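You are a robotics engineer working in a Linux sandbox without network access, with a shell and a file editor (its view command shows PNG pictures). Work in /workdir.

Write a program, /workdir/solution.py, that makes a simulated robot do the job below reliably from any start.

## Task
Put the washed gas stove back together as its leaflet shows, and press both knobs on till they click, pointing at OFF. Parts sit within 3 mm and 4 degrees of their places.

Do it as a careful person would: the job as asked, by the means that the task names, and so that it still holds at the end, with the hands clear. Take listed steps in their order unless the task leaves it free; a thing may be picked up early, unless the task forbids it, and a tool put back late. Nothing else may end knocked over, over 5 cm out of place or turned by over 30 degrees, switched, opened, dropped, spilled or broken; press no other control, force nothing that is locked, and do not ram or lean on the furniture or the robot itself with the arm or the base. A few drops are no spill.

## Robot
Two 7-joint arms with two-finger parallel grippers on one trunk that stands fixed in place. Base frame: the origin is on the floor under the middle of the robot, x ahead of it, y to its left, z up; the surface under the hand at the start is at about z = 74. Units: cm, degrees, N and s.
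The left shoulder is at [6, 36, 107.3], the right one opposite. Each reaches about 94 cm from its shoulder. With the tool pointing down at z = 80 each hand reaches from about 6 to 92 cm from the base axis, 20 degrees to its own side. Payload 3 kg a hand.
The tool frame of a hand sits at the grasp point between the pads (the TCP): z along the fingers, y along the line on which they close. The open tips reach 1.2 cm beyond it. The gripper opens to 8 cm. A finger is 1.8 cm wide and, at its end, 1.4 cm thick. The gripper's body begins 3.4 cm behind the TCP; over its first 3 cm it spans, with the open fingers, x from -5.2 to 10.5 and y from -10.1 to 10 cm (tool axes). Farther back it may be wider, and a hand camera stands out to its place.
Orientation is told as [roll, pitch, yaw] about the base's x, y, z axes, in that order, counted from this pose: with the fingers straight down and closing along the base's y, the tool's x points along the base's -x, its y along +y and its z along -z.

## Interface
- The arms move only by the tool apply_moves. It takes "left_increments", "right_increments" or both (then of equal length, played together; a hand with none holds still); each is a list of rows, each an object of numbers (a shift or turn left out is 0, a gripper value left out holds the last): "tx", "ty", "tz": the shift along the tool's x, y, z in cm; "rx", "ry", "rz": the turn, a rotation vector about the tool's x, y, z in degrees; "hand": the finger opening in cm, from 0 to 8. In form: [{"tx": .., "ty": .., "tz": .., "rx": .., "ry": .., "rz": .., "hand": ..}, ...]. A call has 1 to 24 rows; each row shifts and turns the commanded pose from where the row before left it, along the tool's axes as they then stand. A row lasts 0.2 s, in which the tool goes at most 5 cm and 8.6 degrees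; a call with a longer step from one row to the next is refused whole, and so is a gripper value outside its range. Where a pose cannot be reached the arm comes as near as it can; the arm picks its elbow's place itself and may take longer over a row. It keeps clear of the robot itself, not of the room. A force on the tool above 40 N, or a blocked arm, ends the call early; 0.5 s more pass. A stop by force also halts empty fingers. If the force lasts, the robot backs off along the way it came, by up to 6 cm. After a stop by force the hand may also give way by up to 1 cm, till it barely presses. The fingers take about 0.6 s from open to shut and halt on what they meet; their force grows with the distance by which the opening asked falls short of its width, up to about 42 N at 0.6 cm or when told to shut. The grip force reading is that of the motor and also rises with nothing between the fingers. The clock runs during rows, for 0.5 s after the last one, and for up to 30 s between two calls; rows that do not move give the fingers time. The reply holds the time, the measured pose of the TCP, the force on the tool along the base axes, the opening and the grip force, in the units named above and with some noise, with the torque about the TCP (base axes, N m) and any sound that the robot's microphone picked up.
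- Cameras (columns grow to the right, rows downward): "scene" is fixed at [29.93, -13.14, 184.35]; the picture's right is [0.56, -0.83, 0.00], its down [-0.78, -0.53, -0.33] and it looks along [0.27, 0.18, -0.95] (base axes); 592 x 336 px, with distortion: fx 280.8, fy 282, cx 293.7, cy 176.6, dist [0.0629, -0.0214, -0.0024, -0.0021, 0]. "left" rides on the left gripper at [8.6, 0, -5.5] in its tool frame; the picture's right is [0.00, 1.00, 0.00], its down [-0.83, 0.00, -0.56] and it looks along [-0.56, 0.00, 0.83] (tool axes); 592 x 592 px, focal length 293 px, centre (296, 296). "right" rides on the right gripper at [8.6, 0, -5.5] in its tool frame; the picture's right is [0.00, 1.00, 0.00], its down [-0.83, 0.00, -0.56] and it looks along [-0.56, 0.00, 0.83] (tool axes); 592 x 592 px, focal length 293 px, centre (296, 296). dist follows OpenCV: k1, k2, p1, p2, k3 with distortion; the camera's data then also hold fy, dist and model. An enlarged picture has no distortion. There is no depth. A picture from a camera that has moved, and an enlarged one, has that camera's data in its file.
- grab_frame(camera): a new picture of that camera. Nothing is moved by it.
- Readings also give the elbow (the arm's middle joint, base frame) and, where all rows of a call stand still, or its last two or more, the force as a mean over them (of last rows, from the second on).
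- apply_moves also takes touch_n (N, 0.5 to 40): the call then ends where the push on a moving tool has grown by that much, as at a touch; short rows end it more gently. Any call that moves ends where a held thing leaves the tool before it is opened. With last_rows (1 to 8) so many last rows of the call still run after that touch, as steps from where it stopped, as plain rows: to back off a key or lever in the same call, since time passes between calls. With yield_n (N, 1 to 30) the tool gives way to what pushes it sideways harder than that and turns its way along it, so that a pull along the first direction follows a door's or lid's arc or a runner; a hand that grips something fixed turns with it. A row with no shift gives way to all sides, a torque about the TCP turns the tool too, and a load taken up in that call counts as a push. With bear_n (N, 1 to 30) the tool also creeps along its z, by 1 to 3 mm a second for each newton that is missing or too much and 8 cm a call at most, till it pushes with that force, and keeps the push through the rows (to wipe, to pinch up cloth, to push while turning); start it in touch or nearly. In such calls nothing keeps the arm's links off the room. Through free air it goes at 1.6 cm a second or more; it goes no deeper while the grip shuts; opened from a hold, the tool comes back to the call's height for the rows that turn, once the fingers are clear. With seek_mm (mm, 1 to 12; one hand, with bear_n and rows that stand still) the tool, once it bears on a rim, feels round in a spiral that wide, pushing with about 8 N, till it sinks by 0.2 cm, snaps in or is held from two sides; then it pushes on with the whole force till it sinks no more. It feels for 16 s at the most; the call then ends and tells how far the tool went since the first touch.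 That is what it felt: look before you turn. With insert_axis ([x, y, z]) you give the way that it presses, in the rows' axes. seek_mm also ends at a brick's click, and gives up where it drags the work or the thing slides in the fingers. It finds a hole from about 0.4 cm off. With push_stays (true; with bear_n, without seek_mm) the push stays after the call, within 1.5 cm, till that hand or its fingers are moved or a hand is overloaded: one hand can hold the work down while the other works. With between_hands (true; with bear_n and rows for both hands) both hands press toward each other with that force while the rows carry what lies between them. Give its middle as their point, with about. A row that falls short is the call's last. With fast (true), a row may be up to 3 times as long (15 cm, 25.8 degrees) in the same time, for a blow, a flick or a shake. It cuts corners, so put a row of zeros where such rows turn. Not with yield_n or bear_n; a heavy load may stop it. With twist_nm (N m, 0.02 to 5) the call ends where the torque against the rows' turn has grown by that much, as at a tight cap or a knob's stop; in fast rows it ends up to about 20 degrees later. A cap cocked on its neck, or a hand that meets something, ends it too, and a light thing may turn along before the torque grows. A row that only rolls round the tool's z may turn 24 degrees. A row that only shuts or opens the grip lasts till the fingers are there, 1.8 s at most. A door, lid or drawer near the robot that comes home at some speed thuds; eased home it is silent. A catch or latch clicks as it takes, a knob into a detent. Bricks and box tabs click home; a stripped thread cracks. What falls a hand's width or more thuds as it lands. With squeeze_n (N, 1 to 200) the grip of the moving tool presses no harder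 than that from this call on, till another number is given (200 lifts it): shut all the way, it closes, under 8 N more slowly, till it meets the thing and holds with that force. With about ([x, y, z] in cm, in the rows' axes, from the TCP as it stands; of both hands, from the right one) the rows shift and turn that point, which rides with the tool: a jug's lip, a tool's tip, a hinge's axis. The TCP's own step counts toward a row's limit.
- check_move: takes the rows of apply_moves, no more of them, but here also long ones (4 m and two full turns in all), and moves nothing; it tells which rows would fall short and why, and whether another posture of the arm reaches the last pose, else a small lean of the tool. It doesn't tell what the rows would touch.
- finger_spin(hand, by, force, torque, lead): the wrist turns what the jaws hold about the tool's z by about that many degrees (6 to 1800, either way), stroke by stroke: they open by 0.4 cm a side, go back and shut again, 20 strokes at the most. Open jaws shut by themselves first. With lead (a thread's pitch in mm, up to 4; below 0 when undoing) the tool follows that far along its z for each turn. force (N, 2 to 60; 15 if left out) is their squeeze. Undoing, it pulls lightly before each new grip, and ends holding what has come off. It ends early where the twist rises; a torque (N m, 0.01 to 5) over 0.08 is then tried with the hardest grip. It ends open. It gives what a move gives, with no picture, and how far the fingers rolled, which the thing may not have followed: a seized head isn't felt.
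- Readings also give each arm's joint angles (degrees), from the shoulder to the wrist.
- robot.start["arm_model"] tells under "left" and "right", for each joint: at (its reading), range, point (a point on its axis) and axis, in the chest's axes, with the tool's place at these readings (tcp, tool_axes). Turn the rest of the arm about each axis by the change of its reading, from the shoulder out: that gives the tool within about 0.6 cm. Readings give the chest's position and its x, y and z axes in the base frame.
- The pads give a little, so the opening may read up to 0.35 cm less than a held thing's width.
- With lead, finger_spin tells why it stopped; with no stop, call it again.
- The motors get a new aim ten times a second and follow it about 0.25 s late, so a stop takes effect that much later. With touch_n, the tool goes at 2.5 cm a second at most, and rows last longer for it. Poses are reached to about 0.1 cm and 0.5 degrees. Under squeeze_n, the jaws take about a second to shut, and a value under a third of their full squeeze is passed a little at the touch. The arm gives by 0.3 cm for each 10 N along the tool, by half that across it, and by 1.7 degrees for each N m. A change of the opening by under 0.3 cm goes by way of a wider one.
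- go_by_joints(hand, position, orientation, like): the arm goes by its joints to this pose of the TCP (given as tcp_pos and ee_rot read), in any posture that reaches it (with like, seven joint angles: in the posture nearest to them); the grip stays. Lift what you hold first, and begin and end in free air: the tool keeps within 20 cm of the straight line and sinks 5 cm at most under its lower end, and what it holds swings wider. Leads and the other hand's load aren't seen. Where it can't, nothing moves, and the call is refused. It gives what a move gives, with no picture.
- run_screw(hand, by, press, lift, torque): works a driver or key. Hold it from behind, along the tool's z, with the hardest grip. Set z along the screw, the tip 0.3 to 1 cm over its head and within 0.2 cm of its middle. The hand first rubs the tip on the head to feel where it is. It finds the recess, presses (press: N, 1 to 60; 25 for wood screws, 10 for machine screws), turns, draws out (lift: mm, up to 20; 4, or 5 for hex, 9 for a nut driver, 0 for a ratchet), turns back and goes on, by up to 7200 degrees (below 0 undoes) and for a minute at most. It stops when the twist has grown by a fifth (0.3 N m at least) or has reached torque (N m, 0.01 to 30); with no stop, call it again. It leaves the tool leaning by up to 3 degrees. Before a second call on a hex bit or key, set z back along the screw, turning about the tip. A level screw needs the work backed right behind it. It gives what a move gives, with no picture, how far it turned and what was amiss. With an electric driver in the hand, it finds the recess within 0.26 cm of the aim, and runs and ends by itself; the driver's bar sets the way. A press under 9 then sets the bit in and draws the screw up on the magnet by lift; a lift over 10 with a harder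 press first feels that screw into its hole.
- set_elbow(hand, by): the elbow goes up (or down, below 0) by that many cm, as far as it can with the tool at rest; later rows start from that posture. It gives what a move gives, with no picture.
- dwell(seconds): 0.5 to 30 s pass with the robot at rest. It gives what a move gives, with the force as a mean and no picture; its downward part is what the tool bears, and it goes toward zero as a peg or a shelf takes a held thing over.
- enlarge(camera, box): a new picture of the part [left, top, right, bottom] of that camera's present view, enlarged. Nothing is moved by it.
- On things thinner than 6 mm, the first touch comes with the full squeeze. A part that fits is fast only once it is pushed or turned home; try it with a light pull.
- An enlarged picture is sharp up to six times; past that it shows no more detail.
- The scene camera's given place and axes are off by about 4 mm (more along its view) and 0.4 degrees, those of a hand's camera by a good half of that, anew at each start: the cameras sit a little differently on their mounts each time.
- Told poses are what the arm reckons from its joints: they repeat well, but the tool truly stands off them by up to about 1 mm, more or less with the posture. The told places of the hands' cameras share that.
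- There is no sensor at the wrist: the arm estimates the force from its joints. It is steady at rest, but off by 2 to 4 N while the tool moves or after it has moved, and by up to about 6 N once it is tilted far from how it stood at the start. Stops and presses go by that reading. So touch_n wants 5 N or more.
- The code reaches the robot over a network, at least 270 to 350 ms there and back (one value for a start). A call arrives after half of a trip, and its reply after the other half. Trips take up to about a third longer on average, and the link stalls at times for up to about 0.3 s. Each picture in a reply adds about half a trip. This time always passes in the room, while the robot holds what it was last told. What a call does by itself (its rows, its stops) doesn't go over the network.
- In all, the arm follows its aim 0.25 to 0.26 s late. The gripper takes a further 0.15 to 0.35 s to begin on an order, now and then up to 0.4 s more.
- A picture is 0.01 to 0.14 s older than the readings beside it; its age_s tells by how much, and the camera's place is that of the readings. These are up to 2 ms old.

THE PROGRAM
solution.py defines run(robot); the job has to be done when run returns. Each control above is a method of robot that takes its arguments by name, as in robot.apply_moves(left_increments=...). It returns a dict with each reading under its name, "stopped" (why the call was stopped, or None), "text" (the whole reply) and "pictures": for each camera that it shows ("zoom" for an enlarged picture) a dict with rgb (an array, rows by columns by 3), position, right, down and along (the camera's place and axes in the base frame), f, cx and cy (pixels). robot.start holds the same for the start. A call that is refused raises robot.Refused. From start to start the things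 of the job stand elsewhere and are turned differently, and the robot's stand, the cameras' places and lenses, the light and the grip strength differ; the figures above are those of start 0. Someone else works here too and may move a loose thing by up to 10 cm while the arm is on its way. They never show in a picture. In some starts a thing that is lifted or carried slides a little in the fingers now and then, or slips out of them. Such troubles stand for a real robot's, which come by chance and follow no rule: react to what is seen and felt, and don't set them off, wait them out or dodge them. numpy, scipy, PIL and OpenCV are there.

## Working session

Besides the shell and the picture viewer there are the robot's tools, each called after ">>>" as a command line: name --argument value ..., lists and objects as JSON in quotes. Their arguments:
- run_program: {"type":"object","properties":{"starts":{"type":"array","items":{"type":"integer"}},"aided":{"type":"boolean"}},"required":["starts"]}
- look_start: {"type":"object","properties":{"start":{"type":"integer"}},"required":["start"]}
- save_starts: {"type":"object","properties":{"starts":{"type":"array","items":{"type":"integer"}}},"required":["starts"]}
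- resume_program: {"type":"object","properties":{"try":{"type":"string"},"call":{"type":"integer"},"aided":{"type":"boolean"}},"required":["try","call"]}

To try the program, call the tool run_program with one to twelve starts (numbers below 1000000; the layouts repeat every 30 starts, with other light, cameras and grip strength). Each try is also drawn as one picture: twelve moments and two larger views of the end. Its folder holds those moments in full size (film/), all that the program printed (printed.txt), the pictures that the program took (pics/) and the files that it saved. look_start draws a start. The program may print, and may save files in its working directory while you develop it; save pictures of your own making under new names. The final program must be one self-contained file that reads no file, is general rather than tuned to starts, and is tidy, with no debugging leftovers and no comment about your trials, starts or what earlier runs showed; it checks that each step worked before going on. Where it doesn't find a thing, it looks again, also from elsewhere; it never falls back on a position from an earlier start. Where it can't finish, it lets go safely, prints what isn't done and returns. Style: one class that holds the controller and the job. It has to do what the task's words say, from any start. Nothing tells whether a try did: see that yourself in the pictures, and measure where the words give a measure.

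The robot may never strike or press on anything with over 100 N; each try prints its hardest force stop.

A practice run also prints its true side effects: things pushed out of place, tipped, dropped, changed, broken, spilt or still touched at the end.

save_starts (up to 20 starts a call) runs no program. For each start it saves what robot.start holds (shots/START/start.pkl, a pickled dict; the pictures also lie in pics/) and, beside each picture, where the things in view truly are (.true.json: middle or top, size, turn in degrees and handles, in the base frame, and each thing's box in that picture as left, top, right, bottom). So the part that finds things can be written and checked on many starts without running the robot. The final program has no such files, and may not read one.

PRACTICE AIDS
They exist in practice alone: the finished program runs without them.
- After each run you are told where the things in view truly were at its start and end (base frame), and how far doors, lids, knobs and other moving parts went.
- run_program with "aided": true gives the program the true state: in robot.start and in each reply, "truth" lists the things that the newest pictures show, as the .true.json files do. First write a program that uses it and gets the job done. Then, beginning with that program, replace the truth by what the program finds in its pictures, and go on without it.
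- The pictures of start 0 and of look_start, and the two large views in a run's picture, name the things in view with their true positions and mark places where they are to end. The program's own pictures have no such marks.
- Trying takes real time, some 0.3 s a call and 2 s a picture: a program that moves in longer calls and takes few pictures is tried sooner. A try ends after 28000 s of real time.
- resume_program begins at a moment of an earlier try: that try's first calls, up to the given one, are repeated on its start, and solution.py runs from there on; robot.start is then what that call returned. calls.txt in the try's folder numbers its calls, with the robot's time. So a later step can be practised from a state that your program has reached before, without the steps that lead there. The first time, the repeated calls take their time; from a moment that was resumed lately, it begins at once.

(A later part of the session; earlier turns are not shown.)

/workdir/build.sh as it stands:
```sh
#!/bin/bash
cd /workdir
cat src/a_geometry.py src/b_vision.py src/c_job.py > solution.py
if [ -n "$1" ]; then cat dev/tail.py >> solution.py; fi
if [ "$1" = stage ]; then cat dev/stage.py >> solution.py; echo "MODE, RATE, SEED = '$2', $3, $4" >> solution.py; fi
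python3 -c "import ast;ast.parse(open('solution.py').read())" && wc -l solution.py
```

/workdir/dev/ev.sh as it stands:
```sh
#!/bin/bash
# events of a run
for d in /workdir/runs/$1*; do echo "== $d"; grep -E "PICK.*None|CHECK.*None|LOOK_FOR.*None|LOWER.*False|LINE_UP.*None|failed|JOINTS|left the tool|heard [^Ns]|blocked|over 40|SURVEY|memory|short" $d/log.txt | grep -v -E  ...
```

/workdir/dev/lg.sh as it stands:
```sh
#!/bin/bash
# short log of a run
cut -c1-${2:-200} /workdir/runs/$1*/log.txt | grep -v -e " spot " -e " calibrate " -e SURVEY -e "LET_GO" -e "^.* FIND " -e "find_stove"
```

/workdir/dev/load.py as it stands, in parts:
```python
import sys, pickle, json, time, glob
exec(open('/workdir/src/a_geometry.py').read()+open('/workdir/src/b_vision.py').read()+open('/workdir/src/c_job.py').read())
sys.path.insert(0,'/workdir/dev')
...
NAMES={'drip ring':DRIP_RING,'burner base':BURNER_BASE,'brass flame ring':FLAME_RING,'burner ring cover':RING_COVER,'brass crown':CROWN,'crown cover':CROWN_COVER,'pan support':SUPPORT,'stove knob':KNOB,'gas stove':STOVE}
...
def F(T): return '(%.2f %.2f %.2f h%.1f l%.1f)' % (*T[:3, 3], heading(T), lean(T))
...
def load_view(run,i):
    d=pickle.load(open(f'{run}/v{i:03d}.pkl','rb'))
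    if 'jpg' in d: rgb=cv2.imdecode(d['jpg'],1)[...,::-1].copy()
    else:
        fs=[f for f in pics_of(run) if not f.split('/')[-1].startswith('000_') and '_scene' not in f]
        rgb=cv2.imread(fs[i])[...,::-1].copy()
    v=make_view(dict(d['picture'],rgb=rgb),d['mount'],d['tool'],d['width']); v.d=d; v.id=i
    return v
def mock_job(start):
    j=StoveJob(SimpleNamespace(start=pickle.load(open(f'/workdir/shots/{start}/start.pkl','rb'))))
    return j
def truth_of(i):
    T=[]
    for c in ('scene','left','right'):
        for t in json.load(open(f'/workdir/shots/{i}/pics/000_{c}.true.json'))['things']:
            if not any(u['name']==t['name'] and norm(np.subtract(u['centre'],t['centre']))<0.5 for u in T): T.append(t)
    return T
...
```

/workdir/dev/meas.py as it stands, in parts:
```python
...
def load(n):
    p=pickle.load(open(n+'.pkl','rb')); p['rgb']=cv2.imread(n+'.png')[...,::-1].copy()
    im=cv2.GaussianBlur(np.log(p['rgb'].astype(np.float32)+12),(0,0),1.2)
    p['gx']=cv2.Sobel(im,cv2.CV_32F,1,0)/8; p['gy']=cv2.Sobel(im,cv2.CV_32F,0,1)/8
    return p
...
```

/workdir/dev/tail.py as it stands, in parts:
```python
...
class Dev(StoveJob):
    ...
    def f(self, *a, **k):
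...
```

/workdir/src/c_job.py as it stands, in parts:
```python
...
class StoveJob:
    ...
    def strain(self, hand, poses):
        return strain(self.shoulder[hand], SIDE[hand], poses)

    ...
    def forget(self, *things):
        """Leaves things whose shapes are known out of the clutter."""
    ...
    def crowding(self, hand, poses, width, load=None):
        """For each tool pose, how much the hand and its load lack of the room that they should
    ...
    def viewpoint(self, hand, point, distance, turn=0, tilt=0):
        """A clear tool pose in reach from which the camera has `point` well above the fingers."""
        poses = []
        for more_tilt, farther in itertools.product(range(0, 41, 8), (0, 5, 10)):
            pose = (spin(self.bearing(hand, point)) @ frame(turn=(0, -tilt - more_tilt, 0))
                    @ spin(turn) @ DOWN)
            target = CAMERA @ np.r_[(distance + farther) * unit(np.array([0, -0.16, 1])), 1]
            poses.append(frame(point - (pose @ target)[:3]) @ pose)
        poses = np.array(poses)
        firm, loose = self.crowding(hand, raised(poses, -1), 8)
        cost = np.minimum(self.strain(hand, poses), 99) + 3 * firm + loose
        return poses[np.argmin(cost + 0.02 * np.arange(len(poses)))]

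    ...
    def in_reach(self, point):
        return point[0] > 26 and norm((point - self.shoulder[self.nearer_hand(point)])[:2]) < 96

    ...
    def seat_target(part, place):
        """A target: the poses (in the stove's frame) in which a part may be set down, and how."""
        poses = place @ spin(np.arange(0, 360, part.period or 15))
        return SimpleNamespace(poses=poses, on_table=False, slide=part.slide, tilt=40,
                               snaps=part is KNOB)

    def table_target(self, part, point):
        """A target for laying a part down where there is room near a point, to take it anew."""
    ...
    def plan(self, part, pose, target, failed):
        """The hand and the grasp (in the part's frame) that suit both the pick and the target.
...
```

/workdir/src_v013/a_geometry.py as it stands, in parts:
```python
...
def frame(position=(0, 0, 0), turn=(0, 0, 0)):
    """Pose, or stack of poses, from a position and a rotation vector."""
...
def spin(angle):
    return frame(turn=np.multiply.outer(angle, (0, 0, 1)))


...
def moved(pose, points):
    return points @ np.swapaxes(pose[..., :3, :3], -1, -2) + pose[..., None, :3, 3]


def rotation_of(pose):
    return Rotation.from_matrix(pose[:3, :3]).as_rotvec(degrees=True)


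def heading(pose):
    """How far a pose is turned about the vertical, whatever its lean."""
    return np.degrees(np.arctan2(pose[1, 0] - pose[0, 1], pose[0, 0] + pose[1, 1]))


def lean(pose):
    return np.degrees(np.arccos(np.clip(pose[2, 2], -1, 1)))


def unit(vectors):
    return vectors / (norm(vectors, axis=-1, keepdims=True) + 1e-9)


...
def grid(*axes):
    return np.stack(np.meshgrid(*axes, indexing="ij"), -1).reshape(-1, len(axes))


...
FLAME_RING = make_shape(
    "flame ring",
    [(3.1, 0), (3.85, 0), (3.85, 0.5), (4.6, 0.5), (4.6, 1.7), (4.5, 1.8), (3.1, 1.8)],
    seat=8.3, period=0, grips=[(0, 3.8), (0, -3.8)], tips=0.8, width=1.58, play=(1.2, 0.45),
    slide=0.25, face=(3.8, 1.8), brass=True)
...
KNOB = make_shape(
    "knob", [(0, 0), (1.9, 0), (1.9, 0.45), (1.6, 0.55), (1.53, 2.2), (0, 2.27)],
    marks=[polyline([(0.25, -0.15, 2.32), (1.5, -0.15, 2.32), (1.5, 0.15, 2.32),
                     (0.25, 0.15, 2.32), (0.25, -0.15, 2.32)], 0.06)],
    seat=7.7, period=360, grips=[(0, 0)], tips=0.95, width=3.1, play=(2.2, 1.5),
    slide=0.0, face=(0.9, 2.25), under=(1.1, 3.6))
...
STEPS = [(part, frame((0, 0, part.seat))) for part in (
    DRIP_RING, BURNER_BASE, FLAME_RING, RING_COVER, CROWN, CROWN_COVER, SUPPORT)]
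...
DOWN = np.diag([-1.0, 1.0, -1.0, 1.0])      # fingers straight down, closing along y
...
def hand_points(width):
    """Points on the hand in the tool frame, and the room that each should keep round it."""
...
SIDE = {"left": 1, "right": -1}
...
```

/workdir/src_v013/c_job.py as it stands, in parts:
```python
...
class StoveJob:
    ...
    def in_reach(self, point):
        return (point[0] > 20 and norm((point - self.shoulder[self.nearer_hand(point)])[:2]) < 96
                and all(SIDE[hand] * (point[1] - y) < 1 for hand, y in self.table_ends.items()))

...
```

```bash
cd /workdir && ls shots; python3 - <<'EOF'
exec(open('/workdir/dev/load.py').read())
import os
for i in sorted(map(int,os.listdir('shots'))):
    if i%30>=20: continue
    try: T=truth_of(i)
    except Exception as e: print(i,e); continue
    st=[t for t in T if t['name']=='gas stove']
    xs=[(t['name'][:12],t['centre'][0],t['centre'][1]) for t in T if t['name'] in NAMES and t['name']!='gas stove']
    print(i,st[0]['centre'][:2] if st else None,len(xs),'minx',min(xs,key=lambda a:a[1]),'maxx',max(xs,key=lambda a:a[1]),'y',min(a[2] for a in xs),max(a[2] for a in xs))
EOF
```

```text
0
1
10
11
12
13
14
15
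16
17
18
19
2
3
4
5
6
7
8
9
0 [64.6, 11.0] 9 minx ('stove knob', 37.2, 46.8) maxx ('brass crown', 84.2, -26.1) y -26.1 49.1
1 [64.6, -4.0] 9 minx ('stove knob', 37.8, 29.4) maxx ('burner ring ', 88.2, -33.4) y -43.7 34.6
2 [64.6, -4.0] 9 minx ('stove knob', 46.8, 32.6) maxx ('brass flame ', 92.8, 29.7) y -44.7 35.6
3 [64.6, -4.0] 9 minx ('stove knob', 44.7, 40.6) maxx ('burner ring ', 93.3, -27.8) y -37.3 40.6
4 [69.6, -4.0] 9 minx ('stove knob', 49.5, 36.3) maxx ('burner ring ', 86.4, -29.1) y -55.7 37.0
5 [64.6, 1.0] 9 minx ('drip ring', 39.2, 31.3) maxx ('burner ring ', 91.0, -31.5) y -31.9 38.9
6 [64.6, 6.0] 9 minx ('stove knob', 33.8, 31.7) maxx ('brass flame ', 93.8, 41.7) y -28.0 46.5
7 None 9 minx ('pan support', 58.2, -18.4) maxx ('brass flame ', 93.8, 47.2) y -27.5 53.5
8 [74.6, 1.0] 9 minx ('pan support', 54.9, -28.6) maxx ('crown cover', 88.2, -37.5) y -41.5 44.7
9 [64.6, -4.0] 9 minx ('pan support', 49.7, -36.8) maxx ('brass crown', 86.9, -42.1) y -42.1 38.7
10 [69.6, 1.0] 9 minx ('stove knob', 48.1, 21.1) maxx ('brass flame ', 88.7, 37.6) y -41.5 45.3
11 [64.6, 6.0] 9 minx ('drip ring', 44.9, 33.7) maxx ('brass flame ', 92.2, 41.5) y -38.6 41.5
12 [64.6, -4.0] 9 minx ('stove knob', 40.3, 34.1) maxx ('brass flame ', 90.4, 30.4) y -42.5 37.3
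13 [64.6, 1.0] 9 minx ('stove knob', 33.6, 29.7) maxx ('brass flame ', 90.0, 36.8) y -42.2 37.2
14 [64.6, 1.0] 9 minx ('pan support', 39.2, -28.1) maxx ('brass flame ', 81.0, 36.6) y -42.6 41.3
15 [69.6, -9.0] 9 minx ('drip ring', 52.0, 16.6) maxx ('brass flame ', 90.5, 25.5) y -52.5 34.1
16 [64.6, -4.0] 9 minx ('stove knob', 44.3, 40.2) maxx ('brass flame ', 83.2, 33.8) y -43.5 40.2
17 [64.6, -4.0] 9 minx ('stove knob', 40.7, 11.6) maxx ('brass flame ', 92.6, 34.3) y -45.7 37.2
18 [69.6, -4.0] 9 minx ('stove knob', 43.9, 37.3) maxx ('brass crown', 85.7, -35.2) y -42.5 38.7
19 [69.6, 1.0] 9 minx ('stove knob', 42.3, 30.4) maxx ('brass crown', 89.3, -37.9) y -37.9 39.4
```

```bash
cd /workdir && python3 - <<'EOF'
p='src/c_job.py'; s=open(p).read()
def rep(a,b):
    global s
    assert s.count(a)==1,(s.count(a),a)
    s=s.replace(a,b)
rep("point[0] > 26 and","point[0] > 20 and")
rep("for more_tilt, farther in itertools.product(range(0, 41, 8), (0, 5, 10)):",
    "for more_tilt, farther in itertools.product((0, 8, 16, 24, 32, 40, -12, -24), (0, 5, 10)):")
open(p,'w').write(s)
EOF
cat > dev/vp.py <<'EOF'
exec(open('/workdir/dev/load.py').read())
j=mock_job(3); st=frame((65.3,-4,74)); j.stove={h:st for h in SIDE}; j.table_ends={'left':44}; j.forget()
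for x in (21,24,27,30,34,40):
    row=[]
    for y in (0,10,20,30,40):
        p=np.array([x,y,74.]); h='left'; out=''
        for d,turn,tilt in ((24,0,0),(24,-90,0),(19.5,0,-8)):
            v=j.viewpoint(h,p,d,turn,tilt)
            c=max(j.strain(h,v@frame((0,s,0))) for s in (-5,0,5))
            out+='%s%02d '%('.' if np.isfinite(c) else 'X',lean(v@DOWN))
        hand,g=j.plan(KNOB,frame(p),j.seat_target(KNOB,STEPS[-1][1]),[])
        row.append(out+(hand or '-')[0])
    print(x,' | '.join(row))
EOF
python3 dev/vp.py
```

```text
21 .00 X00 .08 r | .12 X12 .20 r | .23 X23 .31 r | X00 X23 .31 r | X00 X23 .32 -
24 .00 X00 .08 r | .12 X12 .20 r | .23 X12 .20 r | .23 X23 .31 r | X00 X23 .31 -
27 .00 .00 .08 r | .12 X00 .08 r | .23 X12 .20 r | .23 X23 .31 r | .23 X23 .31 l
30 .00 .00 .08 r | .12 X00 .08 r | .12 X12 .20 r | .23 X12 .20 r | .23 X12 .20 l
34 .00 .00 .08 r | .00 X00 .07 r | .11 X11 .07 r | .12 X12 .20 r | .23 X12 .20 l
40 .00 .00 .08 r | .00 .00 .08 r | .12 X00 .08 r | .12 X00 .08 l | .12 X00 .08 l
```

```bash
cd /workdir && sed -i 's/for s in (-5,0,5))/for s in ((0,) if turn else (-5,0,5)))/' dev/vp.py && python3 dev/vp.py && ./build.sh dev && awk 'length>100' src/*.py
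```

```text
21 .00 .00 .08 r | .12 .12 .20 r | .23 .23 .31 r | X00 .23 .31 r | X00 .23 .32 -
24 .00 .00 .08 r | .12 .12 .20 r | .23 .12 .20 r | .23 .23 .31 r | X00 .23 .31 -
27 .00 .00 .08 r | .12 .00 .08 r | .23 .12 .20 r | .23 .23 .31 r | .23 .23 .31 l
30 .00 .00 .08 r | .12 .00 .08 r | .12 .12 .20 r | .23 .12 .20 r | .23 .12 .20 l
34 .00 .00 .08 r | .00 .00 .07 r | .11 .11 .07 r | .12 .12 .20 r | .23 .12 .20 l
40 .00 .00 .08 r | .00 .00 .08 r | .12 .00 .08 r | .12 .00 .08 l | .12 .00 .08 l
1522 solution.py
```

>>> run_program --starts '[45,60,61,62,64,66]' --aided true

```text
start 45: the program ran to its end; ended at 744 s after 259 calls; force stops 0; side effects: none; picture: runs/014_start45/film.png
truly, at the start (base frame, cm): drip ring middle [52.0, 16.6, 75.0], turned -178.0 degrees; burner base middle [73.1, 20.2, 75.1], turned -175.0 degrees; brass flame ring middle [90.5, 25.5, 74.9], turned -110.0 degrees; burner ring cover middle [78.0, -34.4, 74.5], turned -86.0 degrees; brass crown middle [79.9, -51.7, 75.7], turned -165.0 degrees; crown cover middle [54.0, -52.5, 74.7], turned -119.0 degrees; pan support middle [57.7, -36.2, 76.6], turned -91.0 degrees; stove knob middle [63.8, 29.7, 75.1], turned 164.0 degrees; stove knob middle [73.3, 34.1, 75.1], turned -51.0 degrees; gas stove middle [69.6, -9.0, 78.6], turned -90.0 degrees; green mould lid middle [58.0, -59.5, 74.7], turned -90.0 degrees; pink mould lid middle [66.0, -59.5, 74.7], turned -90.0 degrees
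truly, at the end (base frame, cm): drip ring middle [70.3, -9.0, 81.2], turned 166.0 degrees; burner base middle [70.3, -9.0, 81.7], turned 154.0 degrees; brass flame ring middle [70.3, -9.0, 83.2], turned -158.0 degrees; burner ring cover middle [70.4, -9.0, 84.1], turned -72.0 degrees; brass crown middle [70.3, -9.0, 83.1], turned -75.0 degrees; crown cover middle [70.3, -8.9, 84.8], turned -60.0 degrees; pan support middle [70.4, -9.0, 84.1], turned 0.0 degrees; stove knob middle [59.1, -19.6, 82.8], turned -90.0 degrees; stove knob middle [59.1, 1.6, 82.8], turned -88.0 degrees; green mould lid middle [58.0, -59.5, 74.7], turned -90.0 degrees; kulfi mould middle [56.9, -70.8, 75.2], turned 164.0 degrees
The stove is together, and both knobs are on at OFF.

start 60: the program ran to its end; ended at 699 s after 261 calls; force stops 0; side effects: none; picture: runs/014_start60/film.png
truly, at the start (base frame, cm): drip ring middle [53.7, 36.3, 75.0], turned -89.0 degrees; burner base middle [76.3, 34.9, 75.1], turned 101.0 degrees; brass flame ring middle [81.3, 48.0, 74.9], turned 97.0 degrees; burner ring cover middle [76.9, -12.5, 74.5], turned 112.0 degrees; brass crown middle [84.2, -26.1, 75.7], turned 73.0 degrees; crown cover middle [73.4, -23.5, 74.7], turned 47.0 degrees; pan support middle [50.3, -22.9, 76.6], turned 84.0 degrees; stove knob middle [37.2, 46.8, 75.1], turned -45.0 degrees; stove knob middle [68.9, 49.1, 75.1], turned -99.0 degrees; gas stove middle [64.6, 11.0, 78.6], turned -90.0 degrees; pink mould lid middle [61.0, -39.5, 74.7], turned -90.0 degrees; green mould lid middle [53.0, -39.5, 74.7], turned -90.0 degrees; yellow mould lid middle [69.0, -39.5, 74.7], turned -90.0 degrees
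truly, at the end (base frame, cm): drip ring middle [65.4, 11.0, 81.2], turned -105.0 degrees; burner base middle [65.4, 11.0, 81.7], turned 86.0 degrees; brass flame ring middle [65.3, 11.0, 83.2], turned 67.0 degrees; burner ring cover middle [65.3, 11.1, 84.1], turned 158.0 degrees; crown cover middle [65.3, 11.1, 84.8], turned 92.0 degrees; pan support middle [65.3, 11.0, 84.1], turned 0.0 degrees; stove knob middle [54.1, 0.4, 82.8], turned -91.0 degrees; stove knob middle [54.1, 21.6, 82.8], turned -90.0 degrees; kulfi mould middle [51.9, -50.8, 75.2], turned 164.0 degrees; green mould lid middle [53.0, -39.5, 74.7], turned -90.0 degrees; kulfi mould middle [60.1, -50.7, 75.2], turned 161.0 degrees; kulfi rack middle [61.0, -68.0, 77.3], turned -90.0 degrees; pink mould lid middle [61.0, -39.5, 74.7], turned -90.0 degrees
The stove is together, and both knobs are on at OFF.

start 61: the program ran to its end; ended at 736 s after 262 calls; force stops 0; side effects: none; picture: runs/014_start61/film.png
truly, at the start (base frame, cm): drip ring middle [56.4, 22.8, 75.0], turned 16.0 degrees; burner base middle [78.8, 17.7, 75.1], turned -86.0 degrees; brass flame ring middle [81.0, 34.6, 74.9], turned -133.0 degrees; burner ring cover middle [88.2, -33.4, 74.5], turned 102.0 degrees; brass crown middle [73.4, -24.1, 75.7], turned 153.0 degrees; crown cover middle [79.1, -43.7, 74.7], turned 126.0 degrees; pan support middle [52.9, -35.3, 76.6], turned -74.0 degrees; stove knob middle [41.0, 21.3, 75.1], turned 14.0 degrees; stove knob middle [37.8, 29.4, 75.1], turned 146.0 degrees; gas stove middle [64.6, -4.0, 78.6], turned -90.0 degrees
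truly, at the end (base frame, cm): drip ring middle [65.4, -4.0, 81.2], turned 1.0 degrees; burner base middle [65.3, -4.0, 81.7], turned -72.0 degrees; brass flame ring middle [65.3, -4.1, 83.2], turned -131.0 degrees; burner ring cover middle [65.4, -4.1, 84.1], turned 118.0 degrees; pan support middle [65.3, -4.0, 84.1], turned -90.0 degrees; stove knob middle [54.1, -14.6, 82.8], turned -90.0 degrees; green mould lid middle [53.0, -54.5, 74.7], turned -90.0 degrees; kulfi mould middle [51.9, -65.8, 75.2], turned 164.0 degrees; pink mould lid middle [61.0, -54.5, 74.7], turned -90.0 degrees; kulfi mould middle [60.1, -65.7, 75.2], turned 161.0 degrees
The stove is together, and both knobs are on at OFF.

start 62: the program ran to its end; ended at 634 s after 202 calls; force stops 0; side effects: none; picture: runs/014_start62/film.png
truly, at the start (base frame, cm): drip ring middle [60.6, 21.7, 75.0], turned -91.0 degrees; burner base middle [78.6, 19.1, 75.1], turned -124.0 degrees; brass flame ring middle [92.8, 29.7, 74.9], turned 92.0 degrees; burner ring cover middle [75.3, -28.2, 74.5], turned -87.0 degrees; brass crown middle [76.3, -44.7, 75.7], turned -86.0 degrees; crown cover middle [67.7, -38.7, 74.7], turned -42.0 degrees; pan support middle [52.2, -33.1, 76.6], turned 175.0 degrees; stove knob middle [46.8, 32.6, 75.1], turned 61.0 degrees; stove knob middle [61.4, 35.6, 75.1], turned -116.0 degrees; gas stove middle [64.6, -4.0, 78.6], turned -90.0 degrees; green mould lid middle [53.0, -54.5, 74.7], turned -90.0 degrees; pink mould lid middle [61.0, -54.5, 74.7], turned -90.0 degrees
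truly, at the end (base frame, cm): drip ring middle [65.5, -4.0, 81.2], turned -106.0 degrees; burner base middle [65.3, -4.0, 81.7], turned -122.0 degrees; brass flame ring middle [100.6, 27.4, 74.9], turned 92.0 degrees; burner ring cover middle [75.3, -28.2, 74.5], turned -87.0 degrees; brass crown middle [76.3, -44.7, 75.7], turned -86.0 degrees; crown cover middle [67.7, -38.7, 74.7], turned -42.0 degrees; pan support middle [52.2, -33.1, 76.6], turned 175.0 degrees; stove knob middle [46.8, 32.6, 75.1], turned 61.0 degrees; stove knob middle [61.4, 35.6, 75.1], turned -116.0 degrees; green mould lid middle [53.0, -54.5, 74.7], turned -90.0 degrees; kulfi mould middle [51.9, -65.8, 75.2], turned 164.0 degrees; pink mould lid middle [61.0, -54.5, 74.7], turned -90.0 degrees; kulfi mould middle [60.1, -65.7, 75.2], turned 161.0 degrees
Giving up: the flame ring is not found where a hand can take it
Not done: flame ring, ring cover, crown, crown cover, pan support, knob, knob

start 64: the program ran to its end; ended at 694 s after 254 calls; force stops 0; side effects: none; picture: runs/014_start64/film.png
truly, at the start (base frame, cm): drip ring middle [54.9, 22.5, 75.0], turned -92.0 degrees; burner base middle [73.1, 17.3, 75.1], turned -8.0 degrees; brass flame ring middle [81.1, 31.9, 74.9], turned 75.0 degrees; burner ring cover middle [86.4, -29.1, 74.5], turned 177.0 degrees; brass crown middle [72.4, -47.9, 75.7], turned 74.0 degrees; crown cover middle [81.2, -55.7, 74.7], turned -122.0 degrees; pan support middle [61.1, -31.3, 76.6], turned 93.0 degrees; stove knob middle [49.5, 36.3, 75.1], turned -120.0 degrees; stove knob middle [56.1, 37.0, 75.1], turned -15.0 degrees; gas stove middle [69.6, -4.0, 78.6], turned -90.0 degrees; green mould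 lid middle [58.0, -54.5, 74.7], turned -90.0 degrees; pink mould lid middle [66.0, -54.5, 74.7], turned -90.0 degrees
truly, at the end (base frame, cm): drip ring middle [70.2, -4.0, 81.2], turned -106.0 degrees; burner base middle [70.2, -4.0, 81.7], turned 6.0 degrees; brass flame ring middle [70.3, -4.1, 83.2], turned 73.0 degrees; burner ring cover middle [70.4, -4.0, 84.1], turned 162.0 degrees; brass crown middle [70.3, -4.0, 83.1], turned 179.0 degrees; crown cover middle [70.3, -4.0, 84.8], turned -77.0 degrees; pan support middle [70.3, -4.0, 84.1], turned 0.0 degrees; stove knob middle [59.1, -14.6, 82.8], turned -90.0 degrees; stove knob middle [59.1, 6.6, 82.8], turned -90.0 degrees; green mould lid middle [58.0, -54.5, 74.7], turned -90.0 degrees; kulfi mould middle [56.9, -65.8, 75.2], turned 164.0 degrees; pink mould lid middle [66.0, -54.5, 74.7], turned -90.0 degrees
The stove is together, and both knobs are on at OFF.

start 66: the program ran to its end; ended at 715 s after 262 calls; force stops 0; side effects: none; picture: runs/014_start66/film.png
truly, at the start (base frame, cm): drip ring middle [58.1, 33.0, 75.0], turned -90.0 degrees; burner base middle [74.5, 37.1, 75.1], turned -19.0 degrees; brass flame ring middle [93.8, 41.7, 74.9], turned -163.0 degrees; burner ring cover middle [76.6, -15.5, 74.5], turned -88.0 degrees; brass crown middle [85.3, -28.0, 75.7], turned -106.0 degrees; crown cover middle [70.6, -26.7, 74.7], turned 15.0 degrees; pan support middle [53.6, -24.1, 76.6], turned 59.0 degrees; stove knob middle [33.8, 31.7, 75.1], turned 8.0 degrees; stove knob middle [67.7, 46.5, 75.1], turned 94.0 degrees; gas stove middle [64.6, 6.0, 78.6], turned -90.0 degrees; green mould lid middle [53.0, -44.5, 74.7], turned -90.0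 degrees
truly, at the end (base frame, cm): drip ring middle [65.4, 6.0, 81.2], turned -121.0 degrees; burner base middle [65.4, 6.0, 81.7], turned -50.0 degrees; burner ring cover middle [65.3, 6.1, 84.1], turned -101.0 degrees; brass crown middle [65.3, 6.0, 83.1], turned -61.0 degrees; crown cover middle [65.3, 6.0, 84.8], turned 0.0 degrees; pan support middle [65.3, 5.9, 84.1], turned 90.0 degrees; stove knob middle [54.1, -4.6, 82.8], turned -90.0 degrees; stove knob middle [54.1, 16.6, 82.8], turned -91.0 degrees; kulfi mould middle [51.9, -55.8, 75.2], turned 164.0 degrees; green mould lid middle [53.0, -44.5, 74.7], turned -90.0 degrees; kulfi mould middle [60.1, -55.7, 75.2], turned 161.0 degrees; pink mould lid middle [61.0, -44.5, 74.7], turned -90.0 degrees
The stove is together, and both knobs are on at OFF.
```

```bash
cd /workdir && dev/lg.sh 014_start62 200 | grep -v -e spot_fallen -e " inspect " | sed -n '/FIT_PART burner base/,$p' | head -70
```

```text
[84 221s] FIT_PART burner base (0.00 0.00 6.60 h0.0 l0.0) => False  cpu 7
[88 232s] LOOK_FOR flame ring [92.76 29.59 73.86] => (92.74 29.65 73.87 h-0.0 l0.0)  cpu 1
[88 232s] PLAN flame ring (92.74 29.65 73.87 h-0.0 l0.0) => [left (-2.69 -2.69 2.18 h-45.0 l24.0)]  cpu 0
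[90 237s]    fit 30 take flame ring [30] (92.74 29.65 73.87 h-0.0 l0.0) -> (93.18 29.47 73.90 h-0.0 l0.0) q0.09 TRUE [100.6, 27.4, 74.9] h-178 l0 foot 74.0
[90 237s] TAKE left flame ring => None  cpu 0
[90 237s] PICK left flame ring => None tool (90.04 27.02 79.47 h-45.0 l23.8) w 2.81 J [-5, 74, 17, 48, 1, 42, -48] cpu 0
[90 237s] BRING flame ring (0.00 0.00 8.30 h0.0 l0.0) => [left [[92.74 29.65 73.87]]]  cpu 5
[100 272s] LOOK_FOR flame ring [92.74 29.65 73.87] => (100.59 27.43 73.94 h90.4 l0.1)  cpu 15
[100 272s] PLAN flame ring (100.59 27.43 73.94 h90.4 l0.1) => [None None]  cpu 0
[100 272s] PLAN flame ring (100.59 27.43 73.94 h90.4 l0.1) => [None None]  cpu 0
[108 295s] LOOK_FOR flame ring [ 33.47 105.63  76.  ] => None  cpu 13
[115 326s] LOOK_FOR flame ring [61.9  -4.33 76.  ] => None  cpu 16
[118 351s]   JOINTS right [-57.3, -37.2, 24.4, 146.2, 15.3, 68.9, -42.9] -> [-30.3, -33.6, 0.9, 146.7, 0.4, 67.0, -29.7] [37.96, -54.04, 109.98]
[124 365s] LOOK_FOR flame ring [73.26 -4.55 76.  ] => None  cpu 15
[127 389s]   JOINTS right [-50.4, -35.5, 18.6, 146.5, 11.4, 67.9, -39.5] -> [-30.1, -33.8, 0.6, 146.9, 0.5, 66.7, -29.8] [38.02, -54.0, 110.01]
[133 403s] LOOK_FOR flame ring [ 20.23 111.83  76.  ] => None  cpu 12
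[140 437s]   JOINTS left [-58.5, -37.3, 25.4, 146.0, 16.1, 69.5, -43.9] -> [-30.1, -33.9, 0.6, 147.0, 0.4, 66.6, -30.0] [37.95, 54.0, 109.96]
[150 472s] LOOK_FOR flame ring [100.66  27.32  73.87] => (100.60 27.43 73.91 h-0.0 l0.1)  cpu 14
[150 472s] PLAN flame ring (100.60 27.43 73.91 h-0.0 l0.1) => [None None]  cpu 0
[150 472s] PLAN flame ring (100.60 27.43 73.91 h-0.0 l0.1) => [None None]  cpu 0
[167 521s]   JOINTS left [-41.0, -33.9, 10.2, 146.4, 6.1, 67.5, -35.0] -> [-30.0, -33.4, 0.7, 146.5, 0.4, 67.2, -29.7] [38.04, 53.94, 110.05]
[177 547s]   JOINTS right [-17.4, -34.3, -10.7, 146.8, -6.5, 67.3, -23.8] -> [-29.3, -33.6, -0.1, 146.6, -0.1, 67.0, -29.4] [38.04, -54.01, 110.0]
[194 588s] LOOK_FOR flame ring [35.73 80.42 76.  ] => None  cpu 14
[200 616s] LOOK_FOR flame ring [ 38.47 110.71  76.  ] => None  cpu 10
[202 634s]   JOINTS left [-50.0, -35.8, 18.4, 147.1, 11.1, 67.7, -39.5] -> [-30.3, -33.7, 0.8, 146.8, 0.6, 67.0, -29.7] [37.98, 53.98, 110.0]
[202 634s] memory 612 cpu 161.136838674
```

```bash
cd /workdir && dev/ev.sh 014 | grep -v JOINTS | grep -v "^\[14 " | head -60
```

```text
== /workdir/runs/014_start45
[183 512s] PICK right pan support => None tool (53.87 -39.71 82.25 h44.0 l0.0) w 2.65 J [-6, 16, 1, 141, -1, 22, -48] cpu 0
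[259 744s] memory 346 cpu 127.845646577
== /workdir/runs/014_start60
[231 623s] SURVEY left 36 => None  cpu 0
[261 698s] memory 346 cpu 94.639886997
== /workdir/runs/014_start61
[204 566s] SURVEY left 36 => None  cpu 0
[262 735s] memory 345 cpu 96.6738222
== /workdir/runs/014_start62
[90 237s] PICK left flame ring => None tool (90.04 27.02 79.47 h-45.0 l23.8) w 2.81 J [-5, 74, 17, 48, 1, 42, -48] cpu 0
[108 295s] LOOK_FOR flame ring [ 33.47 105.63  76.  ] => None  cpu 13
[115 326s] LOOK_FOR flame ring [61.9  -4.33 76.  ] => None  cpu 16
[124 365s] LOOK_FOR flame ring [73.26 -4.55 76.  ] => None  cpu 15
[133 403s] LOOK_FOR flame ring [ 20.23 111.83  76.  ] => None  cpu 12
[138 428s] SURVEY left 36 => None  cpu 0
[155 485s] SURVEY right 36 => None  cpu 0
[160 499s] SURVEY left 52 => None  cpu 0
[165 514s] SURVEY left 62 => None  cpu 0
[171 528s] SURVEY right 60 => None  cpu 0
[175 538s] SURVEY right 36 => None  cpu 0
[181 554s] SURVEY left 58 => None  cpu 0
[186 567s] SURVEY right 58 => None  cpu 0
[194 588s] LOOK_FOR flame ring [35.73 80.42 76.  ] => None  cpu 14
[200 616s] LOOK_FOR flame ring [ 38.47 110.71  76.  ] => None  cpu 10
[202 634s] memory 612 cpu 161.136838674
== /workdir/runs/014_start64
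[89 235s] PICK left flame ring => None tool (78.54 29.16 79.33 h-45.1 l0.2) w 2.82 J [-8, 54, 17, 80, -18, 49, -30] cpu 0
[254 694s] memory 346 cpu 102.933925771
== /workdir/runs/014_start66
[235 646s] SURVEY left 36 => None  cpu 0
[262 714s] memory 346 cpu 93.234271594
```

```bash
cd /workdir && for r in runs/0{08,09,10,11,12,13,14}*; do grep -E "fit [0-9]+ take .* q0\.[012]" $r/log.txt | sed -E "s|^|${r#runs/} |" | cut -c1-210; done
```

```text
010_start10 [212 578s]    fit 100 take knob [66] (48.09 21.03 73.89 h-49.8 l0.0) -> (48.06 21.10 73.89 h-49.8 l0.0) q0.01 TRUE [51.9, 25.9, 75.1] h-44 l0 foot 74.0
011_start13 [393 1177s]    fit 218 take crown cover [126] (67.11 -16.00 74.10 h0.2 l0.2) -> (67.31 -16.01 74.09 h0.2 l0.2) q0.17 TRUE [63.8, -20.7, 74.7] h-118 l0 foot 74.0
011_start15 [50 144s]    fit 18 take drip ring [18] (51.89 16.51 73.69 h0.0 l0.0) -> (51.84 16.67 73.68 h0.0 l0.0) q0.06 TRUE [50.8, 21.7, 75.0] h-84 l0 foot 74.0
011_start18 [163 454s]    fit 101 take ring cover [47] (72.26 -27.88 73.96 h-0.0 l0.0) -> (72.36 -27.94 73.96 h-0.0 l0.0) q0.04 TRUE [69.5, -33.8, 74.5] h34 l0 foot 74.0
012_start12 [174 510s]    fit 204 take knob [64] (56.67 38.12 73.89 h116.9 l1.2) -> (56.67 38.12 73.89 h116.9 l1.2) q0.00 TRUE [63.2, 35.9, 75.1] h106 l0 foot 74.0
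012_start3 [48 136s]    fit 20 take knob [18] (60.99 39.16 73.82 h-32.1 l0.0) -> (60.88 39.19 73.82 h-32.1 l0.0) q0.01 TRUE [53.6, 40.0, 75.1] h-31 l0 foot 74.0
012_start9 [48 135s]    fit 22 take knob [18] (70.54 36.24 73.80 h-102.9 l0.0) -> (70.54 36.24 73.80 h-102.9 l0.0) q0.00 TRUE [64.8, 35.2, 75.1] h-109 l0 foot 74.0
013_start46 [139 372s]    fit 43 take crown [44] (81.98 -34.11 73.95 h0.0 l0.0) -> (82.05 -34.18 73.95 h0.0 l0.0) q0.02 TRUE [75.9, -37.6, 75.7] h-87 l0 foot 74.0
014_start45 [183 512s]    fit 53 take pan support [54] (57.65 -36.16 73.97 h-0.9 l0.0) -> (57.75 -36.02 73.98 h0.4 l0.0) q0.04 TRUE [62.7, -37.2, 76.6] h1 l0 foot 74.0
014_start62 [90 237s]    fit 30 take flame ring [30] (92.74 29.65 73.87 h-0.0 l0.0) -> (93.18 29.47 73.90 h-0.0 l0.0) q0.09 TRUE [100.6, 27.4, 74.9] h-178 l0 foot 74.0
014_start64 [89 235s]    fit 29 take flame ring [30] (81.21 31.87 73.82 h0.0 l0.0) -> (81.13 32.11 73.81 h0.0 l0.0) q0.04 TRUE [84.0, 25.6, 74.9] h164 l0 foot 74.0
```

```bash
cd /workdir && cat > dev/reach.py <<'EOF'
exec(open('/workdir/dev/load.py').read())
j=mock_job(3); st=frame((65.3,-4,74)); j.stove={h:st for h in SIDE}; j.forget(); j.vacated=[np.array([55,25,74.]),np.array([55,-30,74.])]
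print(j.shoulder)
for part,place in STEPS[:-1]:
    out=[]
    for kind in ('seat','table'):
        best=None
        for x in np.arange(86,104,1.):
            pose=frame((x,36,74))
            t=j.seat_target(part,place) if kind=='seat' else j.table_target(part,pose[:3,3])
            h,g=j.plan(part,pose,t,[])
            if h is None: break
            best=(x-6,F(g@DOWN))
        out.append(best)
    print(part.name,out,flush=True)
EOF
python3 dev/reach.py; python3 - <<'EOF'
exec(open('/workdir/dev/load.py').read())
for i in range(20):
    T=truth_of(i)
    far=[(t['name'],round(min(norm(np.subtract(t['centre'][:2],(6,s*36))) for s in (1,-1)),1)) for t in T if t['name'] in NAMES and t['name']!='gas stove']
    sup=[t['centre'][:2] for t in T if t['name']=='pan support']
    print(i,[f for f in far if f[1]>79],'support',sup, round(norm(np.subtract(sup[0],(6,36))),1))
EOF
```

```text
{'left': array([  5.99,  35.98, 107.32]), 'right': array([  5.99, -36.02, 107.32])}
drip ring [(np.float64(90.0), '(-2.39 4.14 2.22 h-150.0 l40.0)'), (np.float64(90.0), '(-2.39 4.14 2.22 h-150.0 l40.0)')]
burner base [(np.float64(89.0), '(-2.08 3.59 2.47 h-150.0 l40.0)'), (np.float64(90.0), '(-2.08 3.59 2.42 h-150.0 l48.0)')]
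flame ring [(np.float64(89.0), '(-1.90 3.29 2.17 h-150.0 l40.0)'), (np.float64(90.0), '(-1.90 3.29 2.12 h-150.0 l48.0)')]
ring cover [(np.float64(89.0), '(-1.79 3.10 1.57 h-150.0 l40.0)'), (np.float64(89.0), '(-1.79 3.10 1.57 h-150.0 l40.0)')]
crown [(np.float64(89.0), '(0.00 0.00 3.77 h180.0 l40.0)'), (np.float64(89.0), '(0.00 0.00 3.77 h180.0 l40.0)')]
crown cover [(np.float64(88.0), '(0.00 0.00 1.82 h180.0 l40.0)'), (np.float64(88.0), '(0.00 0.00 1.82 h180.0 l40.0)')]
pan support [(np.float64(90.0), '(-3.68 -3.68 4.97 h-135.0 l40.0)'), (np.float64(90.0), '(-3.68 -3.68 4.97 h-135.0 l40.0)')]
knob [(np.float64(88.0), '(0.00 0.00 2.32 h-165.0 l40.0)'), (np.float64(88.0), '(0.00 0.00 2.32 h180.0 l40.0)')]
0 [] support [[50.3, -22.9]] 73.7
1 [('burner ring cover', np.float64(82.2))] support [[52.9, -35.3]] 85.3
2 [('brass flame ring', np.float64(87.0))] support [[52.2, -33.1]] 83.1
3 [('burner ring cover', np.float64(87.7))] support [[47.7, -37.3]] 84.3
4 [('burner ring cover', np.float64(80.7))] support [[61.1, -31.3]] 87.0
5 [('burner ring cover', np.float64(85.1))] support [[48.5, -31.9]] 80.1
6 [('brass flame ring', np.float64(88.0)), ('brass crown', np.float64(79.7))] support [[53.6, -24.1]] 76.7
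7 [('brass flame ring', np.float64(88.5)), ('burner ring cover', np.float64(84.8)), ('crown cover', np.float64(79.7))] support [[58.2, -18.4]] 75.4
8 [('burner base', np.float64(79.3)), ('brass flame ring', np.float64(81.9)), ('crown cover', np.float64(82.2))] support [[54.9, -28.6]] 81.0
9 [('brass crown', np.float64(81.1))] support [[49.7, -36.8]] 84.9
10 [('brass flame ring', np.float64(82.7))] support [[55.4, -27.6]] 80.5
11 [('brass flame ring', np.float64(86.4)), ('burner ring cover', np.float64(83.5))] support [[51.8, -23.3]] 74.9
12 [('brass flame ring', np.float64(84.6))] support [[54.1, -36.0]] 86.6
13 [('brass flame ring', np.float64(84.0))] support [[42.8, -29.6]] 75.2
14 [] support [[39.2, -28.1]] 72.2
15 [('brass flame ring', np.float64(85.1))] support [[57.7, -36.2]] 88.8
16 [] support [[47.9, -30.6]] 78.7
17 [('brass flame ring', np.float64(86.6)), ('crown cover', np.float64(82.1))] support [[55.8, -32.6]] 84.8
18 [('brass crown', np.float64(79.7))] support [[49.6, -37.6]] 85.5
19 [('brass crown', np.float64(83.3))] support [[56.7, -26.4]] 80.4
```

```bash
cd /workdir && cat > dev/fk.py <<'EOF'
exec(open('/workdir/dev/load.py').read())
from scipy.optimize import minimize
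S=pickle.load(open('/workdir/shots/2/start.pkl','rb'))
def fk(hand,q):
    m=S['arm_model'][hand]; T=np.eye(4)
    for a,at,p,ax in zip(q,m['at'],m['point'],m['axis']):
        T=T@frame(p)@frame(turn=np.array(ax)*(a-at))@frame(-np.array(p))
    t=frame(m['tcp']); t[:3,:3]=np.array(m['tool_axes']).T
    return frame(S['chest position'])@T@t
if __name__=='__main__':
    hand='left'; m=S['arm_model'][hand]
    print(fk(hand,m['at']).round(2), S['left_tcp_pos'])
    for name,width,z in (('tip on ring top',0,75.8),('tip in hole',0,75.2),('open',8,75.8)):
        pts,room=hand_points(width); body=room>1
        tip=np.array([(x,y,1.2) for x in (-.7,.7) for y in (width/2+.2,width/2+1.2)])
        best=None
        for k in range(len(tip)):
          for q7 in (-170,-100,-10,80):
            f=lambda q:-moved(fk(hand,q),tip[k:k+1])[0,0]
            cons=[dict(type='eq',fun=lambda q:moved(fk(hand,q),tip[k:k+1])[0,1:]-(36,z)),
                  dict(type='ineq',fun=lambda q:moved(fk(hand,q),pts[body])[:,2].min()-74.7),
                  dict(type='ineq',fun=lambda q:moved(fk(hand,q),pts[~body])[:,2].min()-74.2)]
            r=minimize(f,[0,85,0,40,0,60,q7],bounds=m['range'],constraints=cons,method='SLSQP',options=dict(maxiter=200))
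            if r.success and (best is None or r.fun<best.fun): best=r; bk=k
        T=fk(hand,best.x); print(name,round(-best.fun-6,1),tip[bk],best.x.round(),F(T@DOWN),rotation_of(spin(-heading(T@DOWN))@T@DOWN).round(),mock_job(2).strain(hand,T))
EOF
timeout 550 python3 dev/fk.py
```

```text
[[ -1.    -0.     0.    56.85]
 [ -0.     1.    -0.    23.47]
 [ -0.    -0.    -1.   103.9 ]
 [  0.     0.     0.     1.  ]] [56.85, 23.45, 103.89]
tip on ring top 90.8 [0.7 1.2 1.2] [  11.   99.  -43.   27.    0.   13. -124.] (95.04 36.60 75.92 h-158.2 l54.8) [-0. 55.  0.] inf
tip in hole 90.4 [0.7 1.2 1.2] [   5.   95.  -19.   27.   -3.   17. -149.] (94.83 36.82 75.54 h-165.5 l45.6) [-0. 46.  0.] inf
open 92.7 [0.7 5.2 1.2] [  12.   99.  -50.   27.    0.   22. -111.] (94.62 39.56 75.92 h-146.4 l54.8) [-0. 55.  0.] inf
```

```bash
cd /workdir && python3 - <<'EOF'
exec(open('/workdir/dev/load.py').read())
import os
run='runs/014_start62'
print(os.listdir(run+'/film')[:20])
ims=[load_view(run,i).rgb[...,::-1] for i in (31,33)]
cv2.imwrite('dev/o.png',np.hstack(ims))
EOF
```

```text
['04_103s.png', '02_52s.png', '05_143s.png', '00_0s.png', '06_181s.png', '01_19s.png', '11_634s.png', '07_232s.png', '03_78s.png', '09_422s.png', '10_525s.png', '08_313s.png']
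```

View /workdir/dev/o.png

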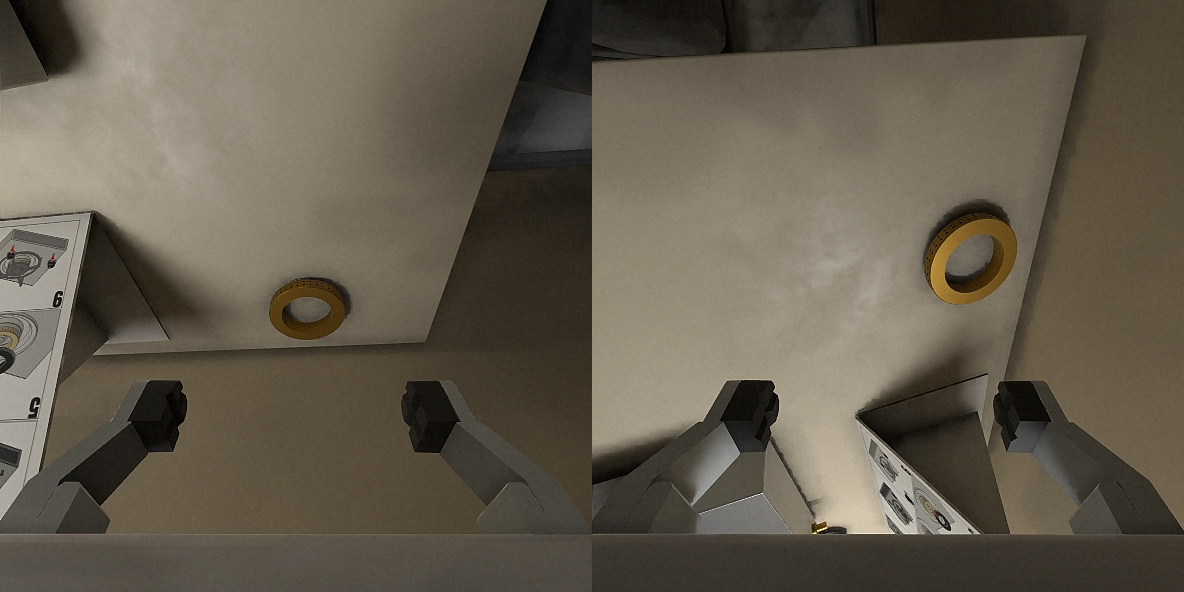

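```bash
cd /workdir && cat > dev/press.py <<'EOF'
exec(open('/workdir/dev/fk.py').read().split("if __name__")[0])
j=mock_job(2); st=frame((65.3,-4,74)); j.stove={h:st for h in SIDE}; j.table_ends={'left':44}; j.forget()
def ik(hand,T):
    m=S['arm_model'][hand]; best=None
    for q3 in (0,-30,30):
        def f(q):
            d=inv(T)@fk(hand,q); return np.r_[d[:3,3],rotation_of(d)*.3,1e-3*q[2]]
        r=least_squares(f,[0,80,q3,45,0,30,-140*SIDE[hand] if hand=='left' else 100],bounds=np.array(m['range']).T)
        if best is None or r.cost<best.cost: best=r
    return norm(best.fun[:3]).round(2),best.x.round()
for hand in SIDE:
  for D in (91,93,94,95,96,97):
    part=FLAME_RING; centre=np.array([6+D,36*SIDE[hand],74.])
    inward=unit((j.shoulder[hand]-centre)*(1,1,0))
    spot=centre+part.face[0]*inward+(0,0,part.height)
    turn,tilt,side=grid(np.arange(0,360,10),np.arange(0,49,8),(-1,1)).T
    tools=spin(turn)@frame(turn=np.outer(tilt,(0,1,0)))@DOWN
    tips=np.c_[0.7+0*side,4.7*side,1.2+0*side]
    tools[:,:3,3]=spot-moved(tools,tips[:,None])[:,0]
    c=j.strain(hand,tools); ok=np.isfinite(c)
    if not ok.any(): print(hand,D,None); continue
    firm,loose=j.crowding(hand,tools[ok],8); k=np.flatnonzero(ok)[np.argmin(c[ok]+4*firm+loose)]
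    print(hand,D,ok.sum(),turn[k],tilt[k],side[k],c[k].round(2),firm.min().round(2),ik(hand,tools[k]))
EOF
timeout 550 python3 dev/press.py; sed -n 95,104p runs/014_start62/calls.txt | cut -c1-160
```

```text
left 91 43 230 48 1 0.07 0.0 (np.float64(0.0), array([  3.,  71.,   0.,  59., -69.,  39., -75.]))
left 93 21 220 48 1 0.28 0.0 (np.float64(0.0), array([  0.,  75.,  -0.,  52., -69.,  31., -85.]))
left 94 11 220 48 1 0.7 0.0 (np.float64(0.0), array([  0.,  79.,  -0.,  46., -65.,  32., -89.]))
left 95 5 220 48 1 1.37 0.0 (np.float64(0.0), array([  1.,  84.,  -0.,  37., -60.,  34., -95.]))
left 96 None
left 97 None
right 91 43 140 48 -1 0.01 0.0 (np.float64(3.23), array([  5.,  87.,  15.,  35.,  93., -33., 102.]))
right 93 21 150 48 -1 0.16 0.0 (np.float64(2.82), array([ 11.,  84.,  -7.,  45.,  90., -17., 119.]))
right 94 11 150 48 -1 0.47 0.0 (np.float64(3.25), array([ 11.,  84.,  -7.,  43.,  90., -16., 119.]))
right 95 5 150 48 -1 1.12 0.0 (np.float64(3.72), array([ 10.,  85.,  -8.,  42.,  90., -14., 119.]))
right 96 None
right 97 None
95 251.7 s apply_moves
96 252.0 s grab_frame
97 269.2 s apply_moves
98 269.6 s enlarge
99 272.0 s apply_moves
100 272.4 s enlarge
101 280.0 s apply_moves
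102 280.4 s grab_frame
103 285.7 s apply_moves
104 286.1 s grab_frame
```

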